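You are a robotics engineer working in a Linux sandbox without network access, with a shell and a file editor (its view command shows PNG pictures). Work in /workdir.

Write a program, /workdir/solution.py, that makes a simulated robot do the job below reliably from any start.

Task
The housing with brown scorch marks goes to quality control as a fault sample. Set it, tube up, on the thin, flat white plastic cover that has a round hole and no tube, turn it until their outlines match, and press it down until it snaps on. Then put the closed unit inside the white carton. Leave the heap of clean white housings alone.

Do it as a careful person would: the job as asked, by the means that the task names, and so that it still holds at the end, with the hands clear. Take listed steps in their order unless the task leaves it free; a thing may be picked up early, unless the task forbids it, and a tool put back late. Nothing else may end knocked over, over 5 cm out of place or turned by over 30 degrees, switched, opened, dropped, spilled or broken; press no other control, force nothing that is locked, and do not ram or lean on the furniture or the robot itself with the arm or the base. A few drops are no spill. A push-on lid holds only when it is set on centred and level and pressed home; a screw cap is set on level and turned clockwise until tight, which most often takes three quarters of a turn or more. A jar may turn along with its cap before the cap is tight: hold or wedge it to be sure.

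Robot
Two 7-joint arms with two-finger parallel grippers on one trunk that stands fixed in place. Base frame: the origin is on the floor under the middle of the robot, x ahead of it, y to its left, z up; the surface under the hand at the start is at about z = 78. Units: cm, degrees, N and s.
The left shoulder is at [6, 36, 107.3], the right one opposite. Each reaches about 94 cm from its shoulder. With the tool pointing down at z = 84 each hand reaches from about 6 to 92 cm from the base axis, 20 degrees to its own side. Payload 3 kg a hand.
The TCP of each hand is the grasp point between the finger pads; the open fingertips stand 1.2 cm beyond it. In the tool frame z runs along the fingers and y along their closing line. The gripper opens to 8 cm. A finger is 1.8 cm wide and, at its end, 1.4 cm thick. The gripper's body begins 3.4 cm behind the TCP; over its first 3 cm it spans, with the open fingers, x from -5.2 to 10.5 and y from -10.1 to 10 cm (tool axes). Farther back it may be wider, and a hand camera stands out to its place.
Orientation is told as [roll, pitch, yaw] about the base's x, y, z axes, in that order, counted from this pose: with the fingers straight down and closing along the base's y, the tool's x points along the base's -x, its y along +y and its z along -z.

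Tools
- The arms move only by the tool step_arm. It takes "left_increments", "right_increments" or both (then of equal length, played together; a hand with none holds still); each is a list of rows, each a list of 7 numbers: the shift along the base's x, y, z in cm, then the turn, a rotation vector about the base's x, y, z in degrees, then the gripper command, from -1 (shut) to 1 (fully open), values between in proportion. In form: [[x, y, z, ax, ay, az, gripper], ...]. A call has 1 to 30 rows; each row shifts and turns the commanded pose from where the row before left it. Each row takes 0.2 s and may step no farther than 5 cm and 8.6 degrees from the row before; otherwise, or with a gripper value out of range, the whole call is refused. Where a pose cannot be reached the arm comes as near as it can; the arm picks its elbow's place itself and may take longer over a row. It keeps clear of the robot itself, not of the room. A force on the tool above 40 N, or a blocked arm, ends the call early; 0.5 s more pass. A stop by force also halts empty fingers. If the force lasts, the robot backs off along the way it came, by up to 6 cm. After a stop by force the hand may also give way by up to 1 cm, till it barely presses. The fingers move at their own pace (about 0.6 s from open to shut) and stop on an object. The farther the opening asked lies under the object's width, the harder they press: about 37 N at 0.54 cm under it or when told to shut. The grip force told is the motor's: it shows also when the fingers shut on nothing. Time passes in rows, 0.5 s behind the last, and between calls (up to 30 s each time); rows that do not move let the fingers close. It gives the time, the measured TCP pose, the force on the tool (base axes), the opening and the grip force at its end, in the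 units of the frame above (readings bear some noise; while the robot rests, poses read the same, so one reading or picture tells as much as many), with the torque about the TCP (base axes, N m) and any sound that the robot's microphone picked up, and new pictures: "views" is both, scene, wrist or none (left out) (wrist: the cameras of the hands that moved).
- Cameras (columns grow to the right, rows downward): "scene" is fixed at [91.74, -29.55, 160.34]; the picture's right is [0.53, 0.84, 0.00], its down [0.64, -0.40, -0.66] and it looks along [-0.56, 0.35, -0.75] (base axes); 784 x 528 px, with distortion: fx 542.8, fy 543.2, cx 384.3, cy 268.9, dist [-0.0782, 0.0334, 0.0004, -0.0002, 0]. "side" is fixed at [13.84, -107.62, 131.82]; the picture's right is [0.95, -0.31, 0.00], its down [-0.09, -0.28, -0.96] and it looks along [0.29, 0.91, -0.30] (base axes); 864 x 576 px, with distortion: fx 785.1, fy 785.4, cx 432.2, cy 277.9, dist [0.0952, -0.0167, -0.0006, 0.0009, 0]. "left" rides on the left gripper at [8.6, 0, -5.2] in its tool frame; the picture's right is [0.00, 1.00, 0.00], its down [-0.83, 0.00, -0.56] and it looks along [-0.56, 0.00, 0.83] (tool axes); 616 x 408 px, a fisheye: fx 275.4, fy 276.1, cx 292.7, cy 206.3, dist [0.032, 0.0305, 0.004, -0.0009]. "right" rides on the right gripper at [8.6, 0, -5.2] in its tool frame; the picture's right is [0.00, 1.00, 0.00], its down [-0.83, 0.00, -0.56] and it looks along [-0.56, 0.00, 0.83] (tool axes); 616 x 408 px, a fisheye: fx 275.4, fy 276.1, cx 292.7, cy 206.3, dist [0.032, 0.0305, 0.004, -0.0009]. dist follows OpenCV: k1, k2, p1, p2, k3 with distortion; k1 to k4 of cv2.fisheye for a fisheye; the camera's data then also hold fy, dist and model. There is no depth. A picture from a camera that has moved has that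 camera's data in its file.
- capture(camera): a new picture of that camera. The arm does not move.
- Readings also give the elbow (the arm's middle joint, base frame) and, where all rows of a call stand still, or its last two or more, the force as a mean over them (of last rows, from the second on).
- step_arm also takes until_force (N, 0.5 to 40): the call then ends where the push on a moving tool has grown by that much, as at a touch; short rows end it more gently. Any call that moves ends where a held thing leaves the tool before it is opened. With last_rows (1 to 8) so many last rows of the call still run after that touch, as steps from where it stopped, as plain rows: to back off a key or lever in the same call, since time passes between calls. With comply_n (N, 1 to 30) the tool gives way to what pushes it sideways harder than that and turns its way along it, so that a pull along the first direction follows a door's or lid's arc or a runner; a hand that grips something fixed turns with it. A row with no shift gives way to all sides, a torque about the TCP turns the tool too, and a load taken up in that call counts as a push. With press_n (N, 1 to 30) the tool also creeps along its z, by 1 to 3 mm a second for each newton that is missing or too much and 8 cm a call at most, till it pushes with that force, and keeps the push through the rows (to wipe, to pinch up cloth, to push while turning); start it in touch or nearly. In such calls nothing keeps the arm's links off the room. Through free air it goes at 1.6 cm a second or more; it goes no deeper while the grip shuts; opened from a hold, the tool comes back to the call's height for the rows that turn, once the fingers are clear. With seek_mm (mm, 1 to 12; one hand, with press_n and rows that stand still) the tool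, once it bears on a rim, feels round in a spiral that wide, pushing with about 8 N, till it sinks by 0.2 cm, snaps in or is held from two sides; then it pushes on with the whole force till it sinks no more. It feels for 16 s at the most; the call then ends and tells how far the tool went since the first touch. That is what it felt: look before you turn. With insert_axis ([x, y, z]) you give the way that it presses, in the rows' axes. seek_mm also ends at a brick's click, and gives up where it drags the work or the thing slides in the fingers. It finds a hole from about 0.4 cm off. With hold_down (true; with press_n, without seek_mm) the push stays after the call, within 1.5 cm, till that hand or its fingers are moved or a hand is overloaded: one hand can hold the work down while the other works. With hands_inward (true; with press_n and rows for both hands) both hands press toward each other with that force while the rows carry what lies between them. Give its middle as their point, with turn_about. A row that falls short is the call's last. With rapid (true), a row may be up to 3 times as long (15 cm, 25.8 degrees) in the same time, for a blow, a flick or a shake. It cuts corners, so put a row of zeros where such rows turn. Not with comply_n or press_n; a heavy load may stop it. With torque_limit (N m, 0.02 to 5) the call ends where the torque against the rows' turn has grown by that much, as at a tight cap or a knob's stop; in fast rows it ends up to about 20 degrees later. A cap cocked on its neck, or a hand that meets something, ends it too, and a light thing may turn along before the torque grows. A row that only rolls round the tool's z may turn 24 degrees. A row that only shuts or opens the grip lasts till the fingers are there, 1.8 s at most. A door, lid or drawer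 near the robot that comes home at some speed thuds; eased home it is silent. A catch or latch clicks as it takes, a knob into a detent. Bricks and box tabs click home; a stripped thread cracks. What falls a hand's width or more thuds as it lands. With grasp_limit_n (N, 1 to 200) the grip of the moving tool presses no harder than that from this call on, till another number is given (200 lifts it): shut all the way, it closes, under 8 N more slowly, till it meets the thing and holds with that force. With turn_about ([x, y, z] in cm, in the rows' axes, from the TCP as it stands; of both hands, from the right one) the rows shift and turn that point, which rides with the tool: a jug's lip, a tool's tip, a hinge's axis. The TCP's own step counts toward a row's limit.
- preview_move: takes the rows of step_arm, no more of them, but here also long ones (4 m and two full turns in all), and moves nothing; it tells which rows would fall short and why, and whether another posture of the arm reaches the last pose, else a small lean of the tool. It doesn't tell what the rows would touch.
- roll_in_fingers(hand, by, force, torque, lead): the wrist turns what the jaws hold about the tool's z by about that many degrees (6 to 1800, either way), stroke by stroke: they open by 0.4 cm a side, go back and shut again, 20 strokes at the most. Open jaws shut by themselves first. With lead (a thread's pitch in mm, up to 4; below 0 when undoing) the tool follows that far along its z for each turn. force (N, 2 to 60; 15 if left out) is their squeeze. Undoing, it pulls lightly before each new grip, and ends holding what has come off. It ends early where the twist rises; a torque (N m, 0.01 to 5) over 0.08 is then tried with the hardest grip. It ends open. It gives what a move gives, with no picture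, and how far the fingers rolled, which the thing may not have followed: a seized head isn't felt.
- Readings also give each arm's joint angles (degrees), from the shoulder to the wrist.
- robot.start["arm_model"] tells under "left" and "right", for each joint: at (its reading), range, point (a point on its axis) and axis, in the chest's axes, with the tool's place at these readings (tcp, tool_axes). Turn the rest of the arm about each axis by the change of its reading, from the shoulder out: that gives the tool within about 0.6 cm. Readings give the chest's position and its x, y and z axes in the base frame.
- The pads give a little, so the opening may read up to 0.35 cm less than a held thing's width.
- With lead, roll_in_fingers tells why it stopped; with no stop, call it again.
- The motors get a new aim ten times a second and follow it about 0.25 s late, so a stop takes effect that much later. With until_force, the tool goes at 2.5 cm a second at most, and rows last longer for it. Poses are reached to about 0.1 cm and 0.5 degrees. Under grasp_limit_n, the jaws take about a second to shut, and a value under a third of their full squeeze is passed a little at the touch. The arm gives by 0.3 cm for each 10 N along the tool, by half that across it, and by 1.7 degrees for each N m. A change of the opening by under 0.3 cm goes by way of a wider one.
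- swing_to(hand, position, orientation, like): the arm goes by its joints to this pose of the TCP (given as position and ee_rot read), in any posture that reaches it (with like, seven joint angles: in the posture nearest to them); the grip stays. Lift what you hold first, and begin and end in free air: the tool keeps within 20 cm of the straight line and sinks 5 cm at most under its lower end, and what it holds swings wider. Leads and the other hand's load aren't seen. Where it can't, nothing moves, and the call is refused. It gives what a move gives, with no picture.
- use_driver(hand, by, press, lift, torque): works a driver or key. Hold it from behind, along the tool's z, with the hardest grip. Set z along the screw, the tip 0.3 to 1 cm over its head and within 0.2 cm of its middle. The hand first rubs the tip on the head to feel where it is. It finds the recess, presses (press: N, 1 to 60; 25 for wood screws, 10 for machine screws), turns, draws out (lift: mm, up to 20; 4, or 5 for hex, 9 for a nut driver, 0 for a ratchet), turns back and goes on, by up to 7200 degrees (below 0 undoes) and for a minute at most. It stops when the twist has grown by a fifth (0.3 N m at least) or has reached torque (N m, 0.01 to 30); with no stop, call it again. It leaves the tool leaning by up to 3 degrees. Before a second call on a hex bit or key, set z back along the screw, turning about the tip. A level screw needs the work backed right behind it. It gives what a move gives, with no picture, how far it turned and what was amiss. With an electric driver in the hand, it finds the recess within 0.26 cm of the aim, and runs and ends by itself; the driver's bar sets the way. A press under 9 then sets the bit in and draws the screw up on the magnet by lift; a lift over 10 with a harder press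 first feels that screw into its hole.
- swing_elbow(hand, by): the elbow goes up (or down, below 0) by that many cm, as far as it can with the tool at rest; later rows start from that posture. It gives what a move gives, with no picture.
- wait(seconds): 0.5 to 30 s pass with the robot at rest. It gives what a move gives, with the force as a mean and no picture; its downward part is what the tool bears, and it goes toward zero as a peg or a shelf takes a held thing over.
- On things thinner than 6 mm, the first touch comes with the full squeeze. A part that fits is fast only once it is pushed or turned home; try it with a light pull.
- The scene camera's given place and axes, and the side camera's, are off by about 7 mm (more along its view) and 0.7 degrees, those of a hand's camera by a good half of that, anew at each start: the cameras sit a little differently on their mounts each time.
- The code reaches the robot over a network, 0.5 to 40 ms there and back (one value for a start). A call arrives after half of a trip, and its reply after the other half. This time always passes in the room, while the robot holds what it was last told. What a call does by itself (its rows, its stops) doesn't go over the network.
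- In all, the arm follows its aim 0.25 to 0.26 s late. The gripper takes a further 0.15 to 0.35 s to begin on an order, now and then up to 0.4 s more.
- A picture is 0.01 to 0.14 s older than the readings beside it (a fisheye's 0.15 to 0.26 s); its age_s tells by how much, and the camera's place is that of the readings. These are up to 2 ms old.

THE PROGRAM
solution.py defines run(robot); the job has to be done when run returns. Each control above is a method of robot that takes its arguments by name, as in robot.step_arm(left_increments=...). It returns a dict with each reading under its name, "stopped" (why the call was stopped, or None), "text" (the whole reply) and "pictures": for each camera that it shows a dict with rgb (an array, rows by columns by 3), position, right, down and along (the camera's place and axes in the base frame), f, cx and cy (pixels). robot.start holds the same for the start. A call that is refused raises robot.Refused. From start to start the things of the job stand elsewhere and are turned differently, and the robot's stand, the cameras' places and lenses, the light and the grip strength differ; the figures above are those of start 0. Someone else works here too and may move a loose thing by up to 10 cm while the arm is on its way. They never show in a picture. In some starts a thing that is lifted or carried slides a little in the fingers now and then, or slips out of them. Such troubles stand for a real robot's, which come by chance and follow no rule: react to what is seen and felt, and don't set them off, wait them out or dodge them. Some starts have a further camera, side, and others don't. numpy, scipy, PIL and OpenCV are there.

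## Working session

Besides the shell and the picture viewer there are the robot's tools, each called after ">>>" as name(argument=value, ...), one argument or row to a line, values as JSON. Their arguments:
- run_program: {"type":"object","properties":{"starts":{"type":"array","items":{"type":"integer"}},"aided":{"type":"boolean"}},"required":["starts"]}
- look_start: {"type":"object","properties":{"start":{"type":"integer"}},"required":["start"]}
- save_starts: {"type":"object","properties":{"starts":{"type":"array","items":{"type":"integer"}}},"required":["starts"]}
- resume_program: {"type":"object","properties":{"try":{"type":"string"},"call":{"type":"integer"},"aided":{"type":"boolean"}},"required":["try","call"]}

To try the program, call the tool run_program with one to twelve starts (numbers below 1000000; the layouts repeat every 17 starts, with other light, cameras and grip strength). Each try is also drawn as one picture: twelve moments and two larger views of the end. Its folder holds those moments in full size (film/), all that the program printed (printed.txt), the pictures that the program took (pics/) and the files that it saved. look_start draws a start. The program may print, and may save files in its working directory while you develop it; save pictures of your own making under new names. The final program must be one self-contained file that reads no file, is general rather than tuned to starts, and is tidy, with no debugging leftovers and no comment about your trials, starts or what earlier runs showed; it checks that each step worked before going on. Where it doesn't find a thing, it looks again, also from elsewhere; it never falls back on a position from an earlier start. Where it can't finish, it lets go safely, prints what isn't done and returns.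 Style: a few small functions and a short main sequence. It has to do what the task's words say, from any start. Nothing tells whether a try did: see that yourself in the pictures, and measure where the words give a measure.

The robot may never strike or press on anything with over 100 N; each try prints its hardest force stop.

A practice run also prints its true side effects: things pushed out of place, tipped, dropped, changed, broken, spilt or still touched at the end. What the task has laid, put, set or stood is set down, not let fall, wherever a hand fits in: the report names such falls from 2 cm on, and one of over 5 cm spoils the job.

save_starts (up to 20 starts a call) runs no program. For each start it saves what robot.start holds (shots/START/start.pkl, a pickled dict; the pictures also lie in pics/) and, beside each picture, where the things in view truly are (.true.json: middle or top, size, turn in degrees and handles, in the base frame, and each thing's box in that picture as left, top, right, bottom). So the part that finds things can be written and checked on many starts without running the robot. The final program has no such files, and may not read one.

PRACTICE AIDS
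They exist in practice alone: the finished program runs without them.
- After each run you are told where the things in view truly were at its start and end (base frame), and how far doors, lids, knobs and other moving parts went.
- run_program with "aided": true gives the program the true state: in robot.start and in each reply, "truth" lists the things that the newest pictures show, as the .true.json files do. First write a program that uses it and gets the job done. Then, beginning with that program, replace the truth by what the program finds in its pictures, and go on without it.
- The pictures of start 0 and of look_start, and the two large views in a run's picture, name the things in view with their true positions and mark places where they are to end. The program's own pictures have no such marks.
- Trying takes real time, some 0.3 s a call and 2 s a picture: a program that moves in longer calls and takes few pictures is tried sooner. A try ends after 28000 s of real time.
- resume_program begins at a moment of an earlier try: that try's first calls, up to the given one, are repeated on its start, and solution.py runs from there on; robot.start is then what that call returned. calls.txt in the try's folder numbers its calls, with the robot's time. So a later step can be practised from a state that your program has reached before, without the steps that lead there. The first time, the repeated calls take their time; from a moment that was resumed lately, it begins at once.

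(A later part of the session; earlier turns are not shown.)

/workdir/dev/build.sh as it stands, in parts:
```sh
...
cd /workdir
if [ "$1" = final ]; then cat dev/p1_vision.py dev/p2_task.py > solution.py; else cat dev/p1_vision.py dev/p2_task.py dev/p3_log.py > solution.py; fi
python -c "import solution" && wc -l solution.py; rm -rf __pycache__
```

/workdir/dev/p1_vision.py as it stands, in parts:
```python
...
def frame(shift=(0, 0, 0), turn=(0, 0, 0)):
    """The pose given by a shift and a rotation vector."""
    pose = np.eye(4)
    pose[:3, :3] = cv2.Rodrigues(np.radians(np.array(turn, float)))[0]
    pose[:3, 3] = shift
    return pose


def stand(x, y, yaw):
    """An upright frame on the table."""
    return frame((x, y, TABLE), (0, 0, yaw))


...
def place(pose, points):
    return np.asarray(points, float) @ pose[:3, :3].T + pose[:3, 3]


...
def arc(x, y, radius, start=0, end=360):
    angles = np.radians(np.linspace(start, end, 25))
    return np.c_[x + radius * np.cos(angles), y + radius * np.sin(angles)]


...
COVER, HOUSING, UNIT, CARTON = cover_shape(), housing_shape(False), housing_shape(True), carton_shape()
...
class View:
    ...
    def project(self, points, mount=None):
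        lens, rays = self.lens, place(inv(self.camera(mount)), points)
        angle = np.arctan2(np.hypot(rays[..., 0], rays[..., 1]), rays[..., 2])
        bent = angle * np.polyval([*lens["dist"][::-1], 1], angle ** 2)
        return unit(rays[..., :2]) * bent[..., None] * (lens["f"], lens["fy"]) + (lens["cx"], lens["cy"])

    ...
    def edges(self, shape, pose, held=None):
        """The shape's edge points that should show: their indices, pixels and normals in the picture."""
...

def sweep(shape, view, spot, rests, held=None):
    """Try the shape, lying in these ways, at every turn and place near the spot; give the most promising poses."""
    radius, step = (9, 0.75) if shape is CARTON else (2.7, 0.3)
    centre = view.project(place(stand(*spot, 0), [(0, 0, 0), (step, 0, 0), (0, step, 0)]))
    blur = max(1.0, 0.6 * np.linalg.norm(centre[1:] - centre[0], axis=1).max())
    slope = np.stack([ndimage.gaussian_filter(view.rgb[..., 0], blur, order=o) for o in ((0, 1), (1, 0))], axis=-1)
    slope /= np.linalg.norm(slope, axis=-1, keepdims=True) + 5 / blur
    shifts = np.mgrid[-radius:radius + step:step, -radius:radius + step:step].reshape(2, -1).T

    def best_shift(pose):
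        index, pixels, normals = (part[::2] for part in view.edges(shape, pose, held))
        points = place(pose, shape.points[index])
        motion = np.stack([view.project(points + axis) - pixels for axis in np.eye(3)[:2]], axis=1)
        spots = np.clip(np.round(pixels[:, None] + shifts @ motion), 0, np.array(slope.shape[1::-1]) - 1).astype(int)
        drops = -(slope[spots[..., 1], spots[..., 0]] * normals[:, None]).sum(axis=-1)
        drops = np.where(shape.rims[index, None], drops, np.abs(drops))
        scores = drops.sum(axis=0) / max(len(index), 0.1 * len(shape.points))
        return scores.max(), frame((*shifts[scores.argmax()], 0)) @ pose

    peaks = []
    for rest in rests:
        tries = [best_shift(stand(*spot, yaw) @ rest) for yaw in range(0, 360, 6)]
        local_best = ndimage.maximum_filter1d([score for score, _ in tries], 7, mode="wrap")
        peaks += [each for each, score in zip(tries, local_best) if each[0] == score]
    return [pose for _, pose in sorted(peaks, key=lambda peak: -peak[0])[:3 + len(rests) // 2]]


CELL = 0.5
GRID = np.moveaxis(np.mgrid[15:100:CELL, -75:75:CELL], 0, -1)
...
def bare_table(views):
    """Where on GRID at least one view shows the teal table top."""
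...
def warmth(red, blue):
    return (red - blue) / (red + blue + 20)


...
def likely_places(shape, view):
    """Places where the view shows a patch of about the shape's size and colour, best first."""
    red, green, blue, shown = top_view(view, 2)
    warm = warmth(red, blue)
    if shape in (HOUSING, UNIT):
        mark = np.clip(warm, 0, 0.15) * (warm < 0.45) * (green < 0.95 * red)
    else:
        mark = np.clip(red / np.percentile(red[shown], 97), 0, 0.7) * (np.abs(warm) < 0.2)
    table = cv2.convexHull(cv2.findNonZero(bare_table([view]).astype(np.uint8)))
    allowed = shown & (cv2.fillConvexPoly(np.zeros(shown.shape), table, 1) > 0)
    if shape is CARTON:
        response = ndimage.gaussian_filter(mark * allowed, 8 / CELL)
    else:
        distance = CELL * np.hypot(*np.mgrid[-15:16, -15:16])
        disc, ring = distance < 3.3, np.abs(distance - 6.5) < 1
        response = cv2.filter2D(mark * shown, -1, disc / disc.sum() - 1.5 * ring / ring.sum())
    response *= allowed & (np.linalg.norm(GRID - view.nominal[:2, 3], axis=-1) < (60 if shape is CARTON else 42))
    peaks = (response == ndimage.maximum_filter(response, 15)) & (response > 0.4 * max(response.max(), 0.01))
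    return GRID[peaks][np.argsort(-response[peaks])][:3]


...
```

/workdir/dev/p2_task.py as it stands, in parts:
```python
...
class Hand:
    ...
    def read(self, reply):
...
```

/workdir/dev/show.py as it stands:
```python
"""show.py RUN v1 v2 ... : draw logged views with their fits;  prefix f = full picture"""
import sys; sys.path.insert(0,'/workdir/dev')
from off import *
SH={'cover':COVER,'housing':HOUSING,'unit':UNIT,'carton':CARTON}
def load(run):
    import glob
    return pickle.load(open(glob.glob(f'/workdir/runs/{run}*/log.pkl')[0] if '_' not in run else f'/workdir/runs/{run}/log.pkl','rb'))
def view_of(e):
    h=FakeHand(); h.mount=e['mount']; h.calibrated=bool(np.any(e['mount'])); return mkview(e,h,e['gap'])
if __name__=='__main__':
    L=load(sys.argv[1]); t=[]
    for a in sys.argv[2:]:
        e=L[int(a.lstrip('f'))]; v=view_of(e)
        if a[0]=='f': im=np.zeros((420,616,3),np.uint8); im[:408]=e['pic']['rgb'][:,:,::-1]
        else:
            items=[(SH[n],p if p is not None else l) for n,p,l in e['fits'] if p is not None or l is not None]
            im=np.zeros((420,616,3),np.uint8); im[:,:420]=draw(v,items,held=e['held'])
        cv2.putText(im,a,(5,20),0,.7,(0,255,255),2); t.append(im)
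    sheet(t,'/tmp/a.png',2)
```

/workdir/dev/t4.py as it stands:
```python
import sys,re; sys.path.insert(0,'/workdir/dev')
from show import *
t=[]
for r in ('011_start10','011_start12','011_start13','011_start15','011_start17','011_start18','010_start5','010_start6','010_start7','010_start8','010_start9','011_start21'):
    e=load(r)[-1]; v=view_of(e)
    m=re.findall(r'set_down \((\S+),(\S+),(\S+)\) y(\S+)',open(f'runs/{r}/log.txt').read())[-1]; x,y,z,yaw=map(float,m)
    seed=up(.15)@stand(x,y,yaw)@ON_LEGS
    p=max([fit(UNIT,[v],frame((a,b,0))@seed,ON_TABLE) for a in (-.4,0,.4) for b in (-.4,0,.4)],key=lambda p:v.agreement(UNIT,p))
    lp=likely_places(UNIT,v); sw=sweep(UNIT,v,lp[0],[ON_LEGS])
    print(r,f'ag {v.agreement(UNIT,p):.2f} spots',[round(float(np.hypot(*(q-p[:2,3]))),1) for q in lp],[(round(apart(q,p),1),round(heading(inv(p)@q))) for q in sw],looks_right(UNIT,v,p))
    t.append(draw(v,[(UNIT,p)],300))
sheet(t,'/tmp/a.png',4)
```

View /tmp/a.png

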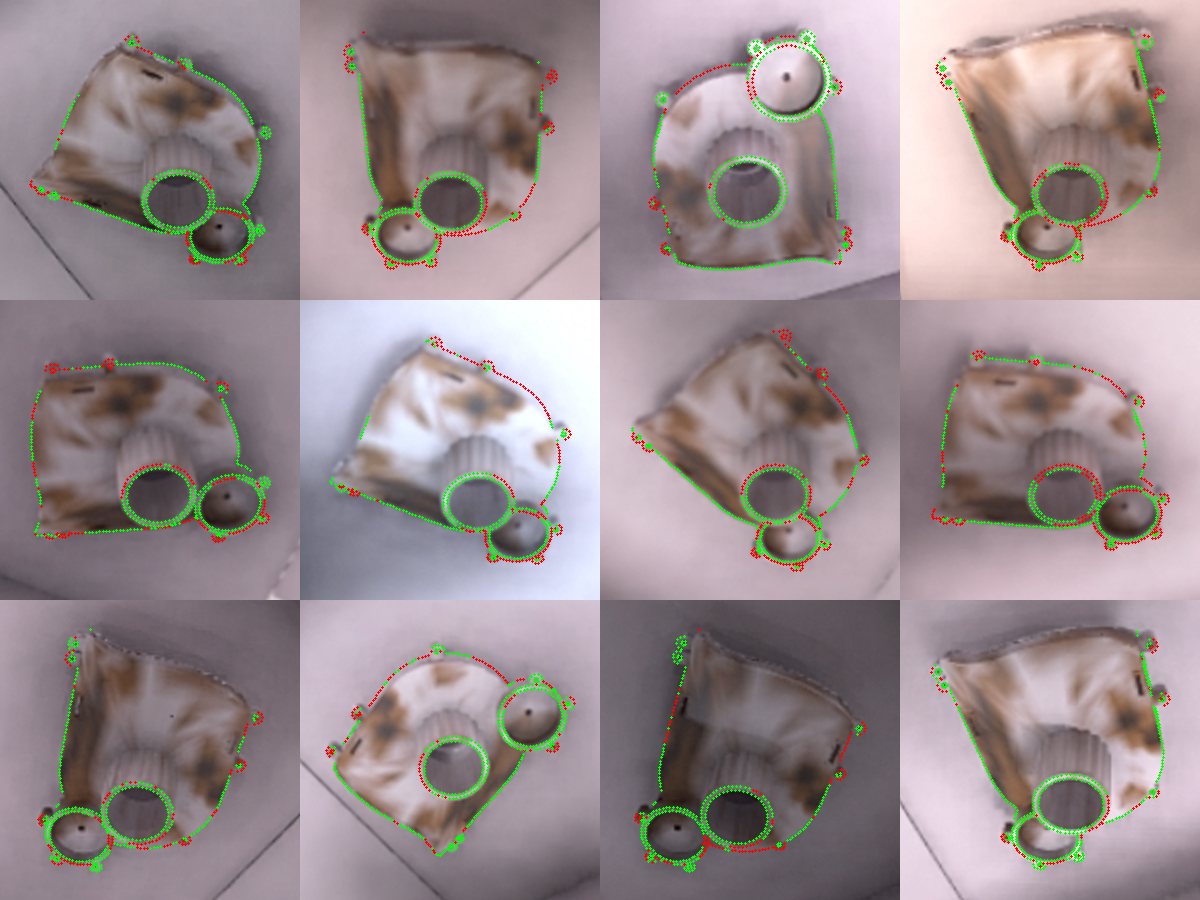

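```bash
cd /workdir && python - <<'E'
s=open('dev/p1_vision.py').read()
def rep(a,b):
    global s
    assert s.count(a)==1,(s.count(a),a)
    s=s.replace(a,b)
def between(a,b,new):
    global s
    i=s.index(a); j=s.index(b,i) if b else len(s); s=s[:i]+new+s[j:]
between("def sweep","    peaks = []",'''def edge_maps(view, slack):
    """For each of 24 directions, how clearly the picture darkens that way within slack (pixels) of each pixel."""
    slope = np.stack([ndimage.gaussian_filter(view.rgb[..., 0], 0.7, order=o) for o in ((0, 1), (1, 0))], axis=-1)
    size = np.linalg.norm(slope, axis=-1) + 1e-6
    disc = cv2.getStructuringElement(cv2.MORPH_ELLIPSE, (2 * round(slack / 2) + 1,) * 2)
    maps = [np.maximum(-slope @ way / size, 0) ** 4 * size / (size + 2) for way in np.float32(arc(0, 0, 1)[:-1])]
    return np.stack([cv2.GaussianBlur(cv2.dilate(each, disc), (0, 0), slack / 3) for each in maps], axis=-1)


def sweep(shape, view, spot, rests, held=None):
    """Try the shape, lying in these ways, at every turn and place near the spot; give the most promising poses."""
    radius, step = (9, 0.75) if shape is CARTON else (3, 0.3)
    centre = view.project(place(stand(*spot, 0), [(0, 0, 0), (step, 0, 0), (0, step, 0)]))
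    maps = edge_maps(view, 0.8 * np.linalg.norm(centre[1:] - centre[0], axis=1).max())
    shifts = np.mgrid[-radius:radius + step:step, -radius:radius + step:step].reshape(2, -1).T

    def best_shift(pose):
        index, pixels, normals = (part[::2] for part in view.edges(shape, pose, held))
        points = place(pose, shape.points[index])
        motion = np.stack([view.project(points + axis) - pixels for axis in np.eye(3)[:2]], axis=1)
        cols, rows = np.clip(np.round(pixels[:, None] + shifts @ motion), 0, np.array(maps.shape[1::-1]) - 1).astype(int).T
        ways = np.round(np.degrees(np.arctan2(normals[:, 1], normals[:, 0])) / 15).astype(int)
        found = np.maximum(maps[rows, cols, ways % 24], maps[rows, cols, (ways + 12) % 24] * ~shape.rims[index])
        scores = found.sum(axis=1) / max(len(index), 0.1 * len(shape.points))
        return scores.max(), frame((*shifts[scores.argmax()], 0)) @ pose

''')
between("    table = cv2.convexHull","    peaks = (response",'''        table = cv2.convexHull(cv2.findNonZero(bare_table([view]).astype(np.uint8)))
        allowed &= cv2.fillConvexPoly(np.zeros(shown.shape), table, 1) > 0
    if shape is CARTON:
        response = ndimage.gaussian_filter(mark * allowed, 8 / CELL)
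    else:
        distance = CELL * np.hypot(*np.mgrid[-15:16, -15:16])
        disc, ring = distance < 3.3, np.abs(distance - 6.5) < 1
        response = cv2.filter2D(mark * shown, -1, disc / disc.sum() - 1.5 * ring / ring.sum())
    response *= allowed
''')
rep('''    warm = warmth(red, blue)
    if shape in (HOUSING, UNIT):
        mark = np.clip(warm, 0, 0.15)''','''    warm = warmth(red, blue)
    allowed = shown & (np.linalg.norm(GRID - view.nominal[:2, 3], axis=-1) < (60 if shape is CARTON else 42))
    if shape in (HOUSING, UNIT):
        mark = np.clip(warm, 0, 0.15)''')
open('dev/p1_vision.py','w').write(s)
E
sed -i 's/lp=likely_places(UNIT,v); sw=sweep(UNIT,v,lp\[0\],/lp=likely_places(UNIT,v); sw=sweep(UNIT,v,p[:2,3]+(1.13,-.8),/; s/round(apart(q,p),1)/round(float(apart(q,p)),1)/' dev/t4.py; time python dev/t4.py
```

```text
011_start10 ag 0.72 spots [1.9] [(0.2, -1), (0.8, -65), (1.2, -107)] True
011_start12 ag 0.55 spots [20.0, 23.1, 31.9] [(0.1, -3), (1.2, -109), (2.8, 74)] True
011_start13 ag 0.70 spots [31.1, 2.6] [(0.2, -1), (1.6, -144), (1.3, 106)] True
011_start15 ag 0.61 spots [39.1, 31.5, 17.9] [(0.3, 3), (1.0, 177), (1.3, -104)] True
011_start17 ag 0.59 spots [1.8, 18.5] [(0.2, -1), (1.8, -48), (1.3, -132)] True
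011_start18 ag 0.49 spots [2.2] [(0.2, 1), (1.1, -100), (2.6, 138)] True
010_start5 ag 0.52 spots [1.3, 15.3, 36.9] [(0.2, -1), (1.1, -101), (2.5, -48)] True
010_start6 ag 0.47 spots [19.6, 1.8, 22.2] [(0.2, 0), (2.5, 124), (0.7, -168)] True
010_start7 ag 0.64 spots [1.3] [(0.3, -3), (2.1, 56), (1.2, 98)] True
010_start8 ag 0.65 spots [2.3] [(0.3, 0), (2.5, -107), (1.2, 94)] True
010_start9 ag 0.61 spots [1.1] [(0.3, 1), (1.3, -112), (1.4, 126)] True
011_start21 ag 0.74 spots [1.2, 31.7] [(0.2, 1), (0.6, 48), (2.4, 95)] True
real	0m20.090s
user	0m19.763s
sys	0m0.500s
```

```bash
cd /workdir && ls dev runs | head -100 && cat dev/build.sh && cat dev/p1_vision.py
```

```text
dev:
ba.pkl
ba.py
base.py
build.sh
cam.py
e1.py
e2.py
e3.py
e4.py
e5.py
fitmodel.py
off.py
p1_vision.py
p2_task.py
p3_log.py
rect.py
show.py
sum.sh
t1.py
t2.py
t3.py
t4.py
x1.py

runs:
002_start0
003_start0
004_start0
005_start0
006_start0
007_start0
007_start1
007_start2
007_start3
007_start4
007_start5
007_start6
007_start7
007_start8
008_start0
009_start1
009_start2
009_start3
009_start4
010_start4
010_start5
010_start6
010_start7
010_start8
010_start9
011_start10
011_start11
011_start12
011_start13
011_start14
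011_start15
011_start16
011_start17
011_start18
011_start19
011_start20
011_start21
012_start20
012_start21
013_start1
013_start20
013_start3
013_start7
#!/bin/bash
cd /workdir
if [ "$1" = final ]; then cat dev/p1_vision.py dev/p2_task.py > solution.py; else cat dev/p1_vision.py dev/p2_task.py dev/p3_log.py > solution.py; fi
python -c "import solution" && wc -l solution.py; rm -rf __pycache__
"""Snap the scorched housing onto the flat cover and put the closed unit into the white carton.

Things are found by fitting edge models to the pictures of the hand cameras.
Poses are 4 x 4 matrices in the base frame; lengths are in cm, angles in degrees.
"""
import cv2
import numpy as np
from scipy import ndimage
from scipy.spatial.transform import Rotation

TABLE = 78.0


# ---------------------------------------------------------------- geometry

def frame(shift=(0, 0, 0), turn=(0, 0, 0)):
    """The pose given by a shift and a rotation vector."""
    pose = np.eye(4)
    pose[:3, :3] = cv2.Rodrigues(np.radians(np.array(turn, float)))[0]
    pose[:3, 3] = shift
    return pose


def stand(x, y, yaw):
    """An upright frame on the table."""
    return frame((x, y, TABLE), (0, 0, yaw))


def up(height):
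    return frame((0, 0, height))


def inv(pose):
    return np.linalg.inv(pose)


def place(pose, points):
    return np.asarray(points, float) @ pose[:3, :3].T + pose[:3, 3]


def unit(vectors):
    return vectors / (np.linalg.norm(vectors, axis=-1, keepdims=True) + 1e-9)


def rotvec(pose):
    return Rotation.from_matrix(pose[:3, :3]).as_rotvec(degrees=True)


def heading(pose):
    """The turn about the vertical that is left of a pose when its lean is taken out."""
    return np.degrees(np.arctan2(pose[1, 0] - pose[0, 1], pose[0, 0] + pose[1, 1]))


def apart(a, b):
    return np.linalg.norm(a[:3, 3] - b[:3, 3])


def arc(x, y, radius, start=0, end=360):
    angles = np.radians(np.linspace(start, end, 25))
    return np.c_[x + radius * np.cos(angles), y + radius * np.sin(angles)]


def at_height(line, z):
    return np.c_[line, np.broadcast_to(z, len(line))]


def along(line, spacing):
    """Evenly spaced points on a polyline, and its direction at each."""
    line = np.asarray(line, float)
    way = np.r_[0, np.cumsum(np.linalg.norm(np.diff(line, axis=0), axis=1))]
    marks = np.linspace(0, way[-1], max(5, round(way[-1] / spacing) + 1))
    ends = np.stack([np.interp(marks, way, column) for column in line.T], axis=1)
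    return (ends[1:] + ends[:-1]) / 2, unit(np.diff(ends, axis=0))


# ---------------------------------------------------------------- models of the things

CREASE, RIM, OUTLINE = 0, 1, 2


class Shape:
    """Edges to look for, and upright prisms (outline, bottom, top) that hide what is behind them.

    Seen from above, a RIM is brighter on its left; a CREASE may be brighter on either side.
    An OUTLINE shows only against the background, and may be a RIM as well.
    """

    def __init__(self, edges, prisms, rest, spacing, cell):
        samples = [along(line, spacing) for _, line in edges]
        self.points = np.vstack([points for points, _ in samples])
        self.tangents = np.vstack([tangents for _, tangents in samples])
        kinds = np.repeat([kind for kind, _ in edges], [len(p) for p, _ in samples])
        self.rims, self.outlines = kinds & RIM > 0, kinds & OUTLINE > 0
        self.outward = unit(np.cross(self.tangents, (0, 0, 1)) + (1e-6, 0, 0))
        self.rest, self.cell = rest, cell
        self.bottom, self.top = np.full((400, 400), np.inf), np.full((400, 400), -np.inf)
        for outline, bottom, top in prisms:
            corners = np.round(np.asarray(outline) / cell + 200).astype(np.int32)
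            inside = cv2.fillPoly(np.zeros((400, 400), np.uint8), [corners], 1) > 0
            self.bottom[inside] = np.minimum(self.bottom[inside], bottom)
            self.top[inside] = np.maximum(self.top[inside], top)
        self.levels = np.linspace(self.bottom.min(), self.top.max(), 40)

    def blocks(self, eye, points):
        """Whether each line of sight meets the shape before its point, and beyond it."""
        rays = points - eye
        depth = (self.levels - eye[2]) / rays[:, 2:]
        spots = eye[:2] + depth[..., None] * rays[:, None, :2]
        cols, rows = np.clip(np.round(spots / self.cell + 200), 0, 399).astype(int).transpose(2, 0, 1)
        hit = (self.levels >= self.bottom[rows, cols]) & (self.levels <= self.top[rows, cols]) & (depth > 0)
        return (hit & (depth < 1)).any(axis=1), (hit & (depth >= 1)).any(axis=1)


# Housing and cover share one frame: its origin is on the tube's axis in the plane where they
# meet, z runs up the tube and x toward the open end of the D-shaped outline.
OPEN_END = np.array([(3.66, -3.2), (3.91, -2.86), (4.18, -2.25), (4.34, -1.58), (4.45, -0.8), (4.49, 0),
                     (4.44, 1.42), (4.48, 1.98), (4.64, 2.48), (4.85, 2.92), (4.89, 3.2)])
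WALL = np.vstack([OPEN_END[-1], arc(0, 0, 3.2, 90, 270), OPEN_END[0]])
BODY = np.vstack([WALL, OPEN_END])
LUGS = [(-2.58, -2.39, 223), (1.31, -3.52, 270), (3.36, -3.52, 270),
        (4.39, 3.52, 90), (3.84, 3.52, 90), (-2.2, 2.76, 129)]
CUP = (-2.82, 1.9)
CUP_LUGS = [(-4.06, 1.01, 216), (-4.13, 2.63, 151), (-2.42, 3.35, 75)]
TUBE_RADIUS, TUBE_TOP, COVER_BOTTOM = 1.23, 3.46, -0.58
ON_LEGS = frame((0, 0, 1.67), (-8.4, -9.7, 0))
LEANING = [frame((0, 0, 0.6 + lean / 12), (x, y, 0)) for lean in (13, 27) for x, y in arc(0, 0, lean)[:-1:3]]


def lug_edges(lugs, z):
    lines = [arc(x, y, 0.26, facing - 100, facing + 100) for x, y, facing in lugs]
    lines += [arc(x, y, 0.11)[::-1] for x, y, _ in lugs]
    return [(RIM, at_height(line, z)) for line in lines]


def ring_edges(x, y, radius, z):
    return [(RIM, at_height(line, z)) for line in (arc(x, y, radius), arc(x, y, radius - 0.16)[::-1])]


def cover_shape():
    edges = [(RIM | OUTLINE, at_height(WALL, z)) for z in (0, COVER_BOTTOM)]
    edges += [(RIM, at_height(arc(0, 0, 1.07)[::-1], -0.45)),
              (RIM, at_height(OPEN_END, np.interp(OPEN_END[:, 1], (-3.2, 0, 2, 3.2), (-0.3, -0.17, -0.16, 0))))]
    prisms = [(BODY, COVER_BOTTOM, -0.47), (np.vstack([WALL, 0.95 * WALL[::-1]]), COVER_BOTTOM, 0)]
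    prisms += [(arc(x, y, 0.26), -0.35, -0.05) for x, y, _ in LUGS]
    return Shape(edges + lug_edges(LUGS, 0), prisms, ON_LEGS, 0.14, 0.04)


def housing_shape(closed):
    bottom = COVER_BOTTOM if closed else 0
    edges = [(OUTLINE, at_height(line, z)) for line, z in
             ((BODY, 0.85), (WALL, bottom), (arc(*CUP, 1.36), 0.65))]
    edges += lug_edges(LUGS[:-1], 0.33) + lug_edges(CUP_LUGS, 1.5)
    edges += ring_edges(*CUP, 1.36, 1.5) + ring_edges(0, 0, TUBE_RADIUS, TUBE_TOP)
    prisms = [(BODY, bottom, 0.85), (arc(*CUP, 1.36), 0.65, 1.5), (arc(0, 0, TUBE_RADIUS), 0.85, TUBE_TOP)]
    prisms += [(arc(x, y, 0.26), bottom / 2, 0.33) for x, y, _ in LUGS]
    prisms += [(arc(x, y, 0.26), 0.75, 1.5) for x, y, _ in CUP_LUGS]
    return Shape(edges, prisms, ON_LEGS if closed else np.eye(4), 0.14, 0.04)


# The carton's frame lies in the middle of its floor; the end at -x is open.
# Its walls (from, to, height) are a short one with its flap, the closed end and the one with the top flap.
CARTON_WALLS = [((-17.0, -10.05), (-10.25, -11.75), 8.0), ((-10.25, -11.75), (10.25, -11.75), 9.2),
                ((10.25, -11.75), (10.25, 11.75), 9.2), ((10.25, 11.75), (-10.25, 11.75), 14.2)]


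def carton_shape():
    corners = np.array([(-10.25, -11.75), (10.25, -11.75), (10.25, 11.75), (-10.25, 11.75)])
    lines = [at_height(corners[:3], 9.2), at_height(corners[[0, 1, 2, 3, 0]], 0.15)]
    lines += [[(x, y, 0), (x, y, 9.2)] for x, y in corners]
    lines += [[(10.25, 11.75, 9.2), (10.25, 12.3, 14.2), (-10.25, 12.3, 14.2), (-10.25, 11.75, 9.2)],
              [(-10.25, -11.75, 8.0), (-17.0, -10.05, 8.0), (-17.0, -10.05, 0.3)],
              [(-10.25, 7.4, 0.2), (-18.7, 7.4, 1.9), (-18.7, -11.5, 1.9), (-10.25, -11.5, 0.2)]]
    prisms = [([a, b], 1.5, height - 1) for a, b, height in CARTON_WALLS]
    return Shape([(CREASE, line) for line in lines], prisms, np.eye(4), 0.7, 0.25)


COVER, HOUSING, UNIT, CARTON = cover_shape(), housing_shape(False), housing_shape(True), carton_shape()


# ---------------------------------------------------------------- pictures

def sample(image, pixels):
    return ndimage.map_coordinates(image, [pixels[..., 1], pixels[..., 0]], order=1, mode="nearest")


class View:
    """A picture of a hand's fisheye camera, with the hand's state at that moment."""

    def __init__(self, picture, hand):
        self.lens, self.hand, self.tool, self.gap = picture, hand, hand.pose, hand.gap
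        self.rgb = cv2.GaussianBlur(picture["rgb"].astype(np.float32), (0, 0), 0.6)
        axes = Rotation.from_matrix(np.array([picture["right"], picture["down"], picture["along"]]).T)
        self.nominal = frame(picture["position"], axes.as_rotvec(degrees=True))

    def camera(self, mount=None):
        mount = self.hand.mount if mount is None else mount
        return self.nominal @ frame(mount[:3], mount[3:])

    def project(self, points, mount=None):
        lens, rays = self.lens, place(inv(self.camera(mount)), points)
        angle = np.arctan2(np.hypot(rays[..., 0], rays[..., 1]), rays[..., 2])
        bent = angle * np.polyval([*lens["dist"][::-1], 1], angle ** 2)
        return unit(rays[..., :2]) * bent[..., None] * (lens["f"], lens["fy"]) + (lens["cx"], lens["cy"])

    def shows(self, points):
        """Whether points lie within the picture and are not behind the gripper."""
        pixels = self.project(points)
        shown = ((pixels > 4) & (pixels < np.array(self.rgb.shape[1::-1]) - 5)).all(axis=-1)
        shown &= np.linalg.norm(pixels - (self.lens["cx"], self.lens["cy"]), axis=-1) < 1.12 * self.lens["f"]
        eye, points = (inv(self.tool) @ self.camera())[:3, 3], place(inv(self.tool), points)
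        for x in (3.4, 1.1, 0.0, -1.1):
            depth = (x - eye[0]) / (points[..., 0] - eye[0])
            _, y, z = np.moveaxis(eye + depth[..., None] * (points - eye), -1, 0)
            beside = np.abs(y) - self.gap / 2
            finger = (x < 2) & (z < 1.5) & (beside > -0.2) & (beside < 1.9 + np.maximum(0, -z))
            shown &= ~((depth > 0) & (depth < 1) & (finger | (z < -3.2)))
        return shown

    def edges(self, shape, pose, held=None):
        """The shape's edge points that should show: their indices, pixels and normals in the picture."""
        eye = self.camera()[:3, 3]
        beside = shape.points + 2 * shape.cell * shape.outward + (0, 0, 0.02)
        hidden, backed = shape.blocks(place(inv(pose), eye), beside)
        keep = ~hidden & ~(backed & shape.outlines) & self.shows(place(pose, shape.points))
        if held is not None:
            to_held = inv(self.tool @ held)
            for margin in ((0, 0, 0), (0.15, 0, 0), (-0.15, 0, 0), (0, 0.15, 0), (0, -0.15, 0)):
                keep &= ~UNIT.blocks(place(to_held, eye) + margin, place(to_held @ pose, shape.points) + margin)[0]
        index = np.flatnonzero(keep)
        pixels, ahead, outside = (self.project(place(pose, shape.points[index] + 0.02 * step))
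                                  for step in (0, shape.tangents[index], shape.outward[index]))
        normals = unit((ahead - pixels)[:, ::-1] * (1, -1))
        normals *= np.where(((outside - pixels) * normals).sum(axis=1) < 0, -1, 1)[:, None]
        return index, pixels, normals

    def match(self, shape, pose, reach, held=None):
        """For each edge point that should show, the best edge in the picture within reach (pixels)."""
        index, pixels, normals = self.edges(shape, pose, held)
        steps = np.arange(-reach - 0.5, reach + 0.6, 0.25)
        profiles = sample(self.rgb[..., 0], pixels[:, None] + steps[:, None] * normals[:, None])
        drops, steps = profiles[:, :-4] - profiles[:, 4:], steps[2:-2]
        drops = np.where(shape.rims[index, None], np.maximum(drops, 0), np.abs(drops))
        best = (drops * np.exp(-(steps / reach) ** 2)).argmax(axis=1)
        near = np.abs(steps - steps[best, None]) < 1.1
        weights = np.where(near, drops, 0) ** 4 + 1e-9
        offsets = (weights * steps).sum(axis=1) / weights.sum(axis=1)
        height = drops[np.arange(len(best)), best]
        return index, pixels + offsets[:, None] * normals, normals, height ** 2 / (height ** 2 + 12), offsets

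    def agreement(self, shape, pose, held=None):
        """How well the picture bears out the shape at this pose, from 0 to 1."""
        *_, strength, offsets = self.match(shape, pose, 3, held)
        return (strength * np.exp(-(offsets / 1.3) ** 2)).sum() / max(len(strength), 0.15 * len(shape.points))


# ---------------------------------------------------------------- finding things

# How far a fitted pose may give way, as shifts and turns.
ON_TABLE = (2, 2, 0.15, 0.4, 0.4, 20)
NEAR_TABLE = (2, 2, 0.6, 0.8, 0.8, 20)
LOOSE = (2, 2, 0.8, 8, 8, 20)
IN_FINGERS = (0.3, 0.3, 0.3, 3, 3, 6)
MOUNT_SPREAD = (0.45, 0.45, 0.45, 0.45, 0.45, 0.45)


def fit(shape, views, seed, spread, held=None, seen=()):
    """Refine a pose, which may give way by about spread.

    Given the poses seen in each single view, the error of the camera's mount is worked out too.
    """
    hand = views[0].hand
    state = np.r_[np.zeros(7), hand.mount if seen else []]
    stiffness = 1 / np.r_[spread, 0.3, MOUNT_SPREAD if seen else []] ** 2

    def pose_of(state):
        return frame(seed[:3, 3] + state[:3], state[3:6]) @ frame(-seed[:3, 3]) @ seed

    def misses(state):
        mount = state[7:] if seen else None
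        return np.concatenate([
            ((view.project(place(pose_of(state), shape.points[index]), mount) - pixels) * normals).sum(axis=1)
            + state[6] for view, (index, pixels, normals, _, _) in zip(views, matches)])

    matches = [view.match(shape, pose, 3) for view, pose in zip(views, seen)]
    for reach in (80, 20, 6, 6, 4, 3, 2, 2)[0 if seen else 2:]:
        if reach < 10:
            matches = [view.match(shape, pose_of(state), reach, held) for view in views]
        strength, start = np.concatenate([match[3] for match in matches]), misses(state)
        slopes = np.stack([(misses(state + 0.01 * e) - start) / 0.01 for e in np.eye(len(state))], axis=1)
        step = np.zeros(len(state))
        for _ in range(5):
            weighted = slopes.T * strength / (1 + ((start + slopes @ step) / (0.35 * reach)) ** 2) ** 2 / 3
            step = -np.linalg.solve(weighted @ slopes + np.diag(stiffness), weighted @ start + stiffness * state)
        state += step
        if seen:
            hand.mount = state[7:].copy()
    return pose_of(state)


def edge_maps(view, slack):
    """For each of 24 directions, how clearly the picture darkens that way within slack (pixels) of each pixel."""
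    slope = np.stack([ndimage.gaussian_filter(view.rgb[..., 0], 0.7, order=o) for o in ((0, 1), (1, 0))], axis=-1)
    size = np.linalg.norm(slope, axis=-1) + 1e-6
    disc = cv2.getStructuringElement(cv2.MORPH_ELLIPSE, (2 * round(slack / 2) + 1,) * 2)
    maps = [np.maximum(-slope @ way / size, 0) ** 4 * size / (size + 2) for way in np.float32(arc(0, 0, 1)[:-1])]
    return np.stack([cv2.GaussianBlur(cv2.dilate(each, disc), (0, 0), slack / 3) for each in maps], axis=-1)


def sweep(shape, view, spot, rests, held=None):
    """Try the shape, lying in these ways, at every turn and place near the spot; give the most promising poses."""
    radius, step = (9, 0.75) if shape is CARTON else (3, 0.3)
    centre = view.project(place(stand(*spot, 0), [(0, 0, 0), (step, 0, 0), (0, step, 0)]))
    maps = edge_maps(view, 0.8 * np.linalg.norm(centre[1:] - centre[0], axis=1).max())
    shifts = np.mgrid[-radius:radius + step:step, -radius:radius + step:step].reshape(2, -1).T

    def best_shift(pose):
        index, pixels, normals = (part[::2] for part in view.edges(shape, pose, held))
        points = place(pose, shape.points[index])
        motion = np.stack([view.project(points + axis) - pixels for axis in np.eye(3)[:2]], axis=1)
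        cols, rows = np.clip(np.round(pixels[:, None] + shifts @ motion), 0, np.array(maps.shape[1::-1]) - 1).astype(int).T
        ways = np.round(np.degrees(np.arctan2(normals[:, 1], normals[:, 0])) / 15).astype(int)
        found = np.maximum(maps[rows, cols, ways % 24], maps[rows, cols, (ways + 12) % 24] * ~shape.rims[index])
        scores = found.sum(axis=1) / max(len(index), 0.1 * len(shape.points))
        return scores.max(), frame((*shifts[scores.argmax()], 0)) @ pose

    peaks = []
    for rest in rests:
        tries = [best_shift(stand(*spot, yaw) @ rest) for yaw in range(0, 360, 6)]
        local_best = ndimage.maximum_filter1d([score for score, _ in tries], 7, mode="wrap")
        peaks += [each for each, score in zip(tries, local_best) if each[0] == score]
    return [pose for _, pose in sorted(peaks, key=lambda peak: -peak[0])[:3 + len(rests) // 2]]


CELL = 0.5
GRID = np.moveaxis(np.mgrid[15:100:CELL, -75:75:CELL], 0, -1)


def colours(view, points):
    pixels = view.project(points)
    return [sample(view.rgb[..., channel], pixels) for channel in range(3)]


def top_view(view, height):
    """The red, green and blue that the view shows at GRID, this high over the table, and where it shows."""
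    points = np.dstack([GRID, np.full(GRID.shape[:2], TABLE + height)])
    return *colours(view, points), view.shows(points)


def bare_table(views):
    """Where on GRID at least one view shows the teal table top."""
    bare = np.zeros(GRID.shape[:2], bool)
    for view in views:
        red, green, blue, shown = top_view(view, 0)
        bare |= shown & (red < 0.88 * green) & (blue < 1.6 * green) & (green < 1.25 * blue)
    return ndimage.binary_opening(bare, iterations=1)


def warmth(red, blue):
    return (red - blue) / (red + blue + 20)


def looks_right(shape, view, pose):
    """Whether a housing here is blotched with brown, or a cover plain white, holed and lying alone."""
    if shape is CARTON:
        return True
    face = np.vstack([along(BODY * size, 0.3)[0] for size in (0.55, 0.7, 0.85)])
    red, _, blue = colours(view, place(pose, at_height(face, -0.3 if shape is COVER else 0.9)))
    if shape is not COVER:
        return np.ptp(np.percentile(warmth(red, blue), (20, 90))) > 0.06
    white = np.median(red)
    around = colours(view, place(pose, at_height(along(BODY * 1.45, 0.3)[0], 0)))[0]
    hole = colours(view, place(pose, [(0, 0, -0.45)]))[0]
    return np.mean(red > 0.75 * white) > 0.85 and np.mean(around < 0.8 * white) > 0.7 and hole[0] < 0.8 * white


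def likely_places(shape, view):
    """Places where the view shows a patch of about the shape's size and colour, best first."""
    red, green, blue, shown = top_view(view, 2)
    warm = warmth(red, blue)
    allowed = shown & (np.linalg.norm(GRID - view.nominal[:2, 3], axis=-1) < (60 if shape is CARTON else 42))
    if shape in (HOUSING, UNIT):
        mark = np.clip(warm, 0, 0.15) * (warm < 0.45) * (green < 0.95 * red)
    else:
        mark = np.clip(red / np.percentile(red[shown], 97), 0, 0.7) * (np.abs(warm) < 0.2)
        table = cv2.convexHull(cv2.findNonZero(bare_table([view]).astype(np.uint8)))
        allowed &= cv2.fillConvexPoly(np.zeros(shown.shape), table, 1) > 0
    if shape is CARTON:
        response = ndimage.gaussian_filter(mark * allowed, 8 / CELL)
    else:
        distance = CELL * np.hypot(*np.mgrid[-15:16, -15:16])
        disc, ring = distance < 3.3, np.abs(distance - 6.5) < 1
        response = cv2.filter2D(mark * shown, -1, disc / disc.sum() - 1.5 * ring / ring.sum())
    response *= allowed
    peaks = (response == ndimage.maximum_filter(response, 15)) & (response > 0.4 * max(response.max(), 0.01))
    return GRID[peaks][np.argsort(-response[peaks])][:3]


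def lies_normally(shape, pose):
    return np.linalg.norm(pose[2, :3] - shape.rest[2, :3]) < 0.05 and pose[2, 3] - shape.rest[2, 3] < TABLE + 1


def locate(shape, view, last=None, held=None):
    """The pose of the shape in this view, or None. Where it was last seen, and its usual way to lie, come first."""
    tight = ON_TABLE if view.hand.calibrated else NEAR_TABLE

    def searches():
        if last is not None:
            spot, lying = last[:2, 3], inv(stand(*last[:2, 3], heading(last)))
            rest, spread = (shape.rest, tight) if lies_normally(shape, last) else (lying @ last, LOOSE)
            yield [inv(lying) @ rest] + sweep(shape, view, spot, [rest], held), spread, True
        spots = likely_places(shape, view)
        yield [seed for spot in spots for seed in sweep(shape, view, spot, [shape.rest], held)], tight, False
        if shape in (HOUSING, UNIT):
            yield [seed for spot in spots[:2] for seed in sweep(shape, view, spot, LEANING)], LOOSE, False

    for seeds, spread, known in searches():
        poses = [fit(shape, [view], seed, spread, held) for seed in seeds]
        scores = [view.agreement(shape, pose, held) * (known or looks_right(shape, view, pose)) for pose in poses]
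        if max(scores, default=0) > (0.63 if shape is COVER else 0.48):
            return poses[np.argmax(scores)]
    return None
```

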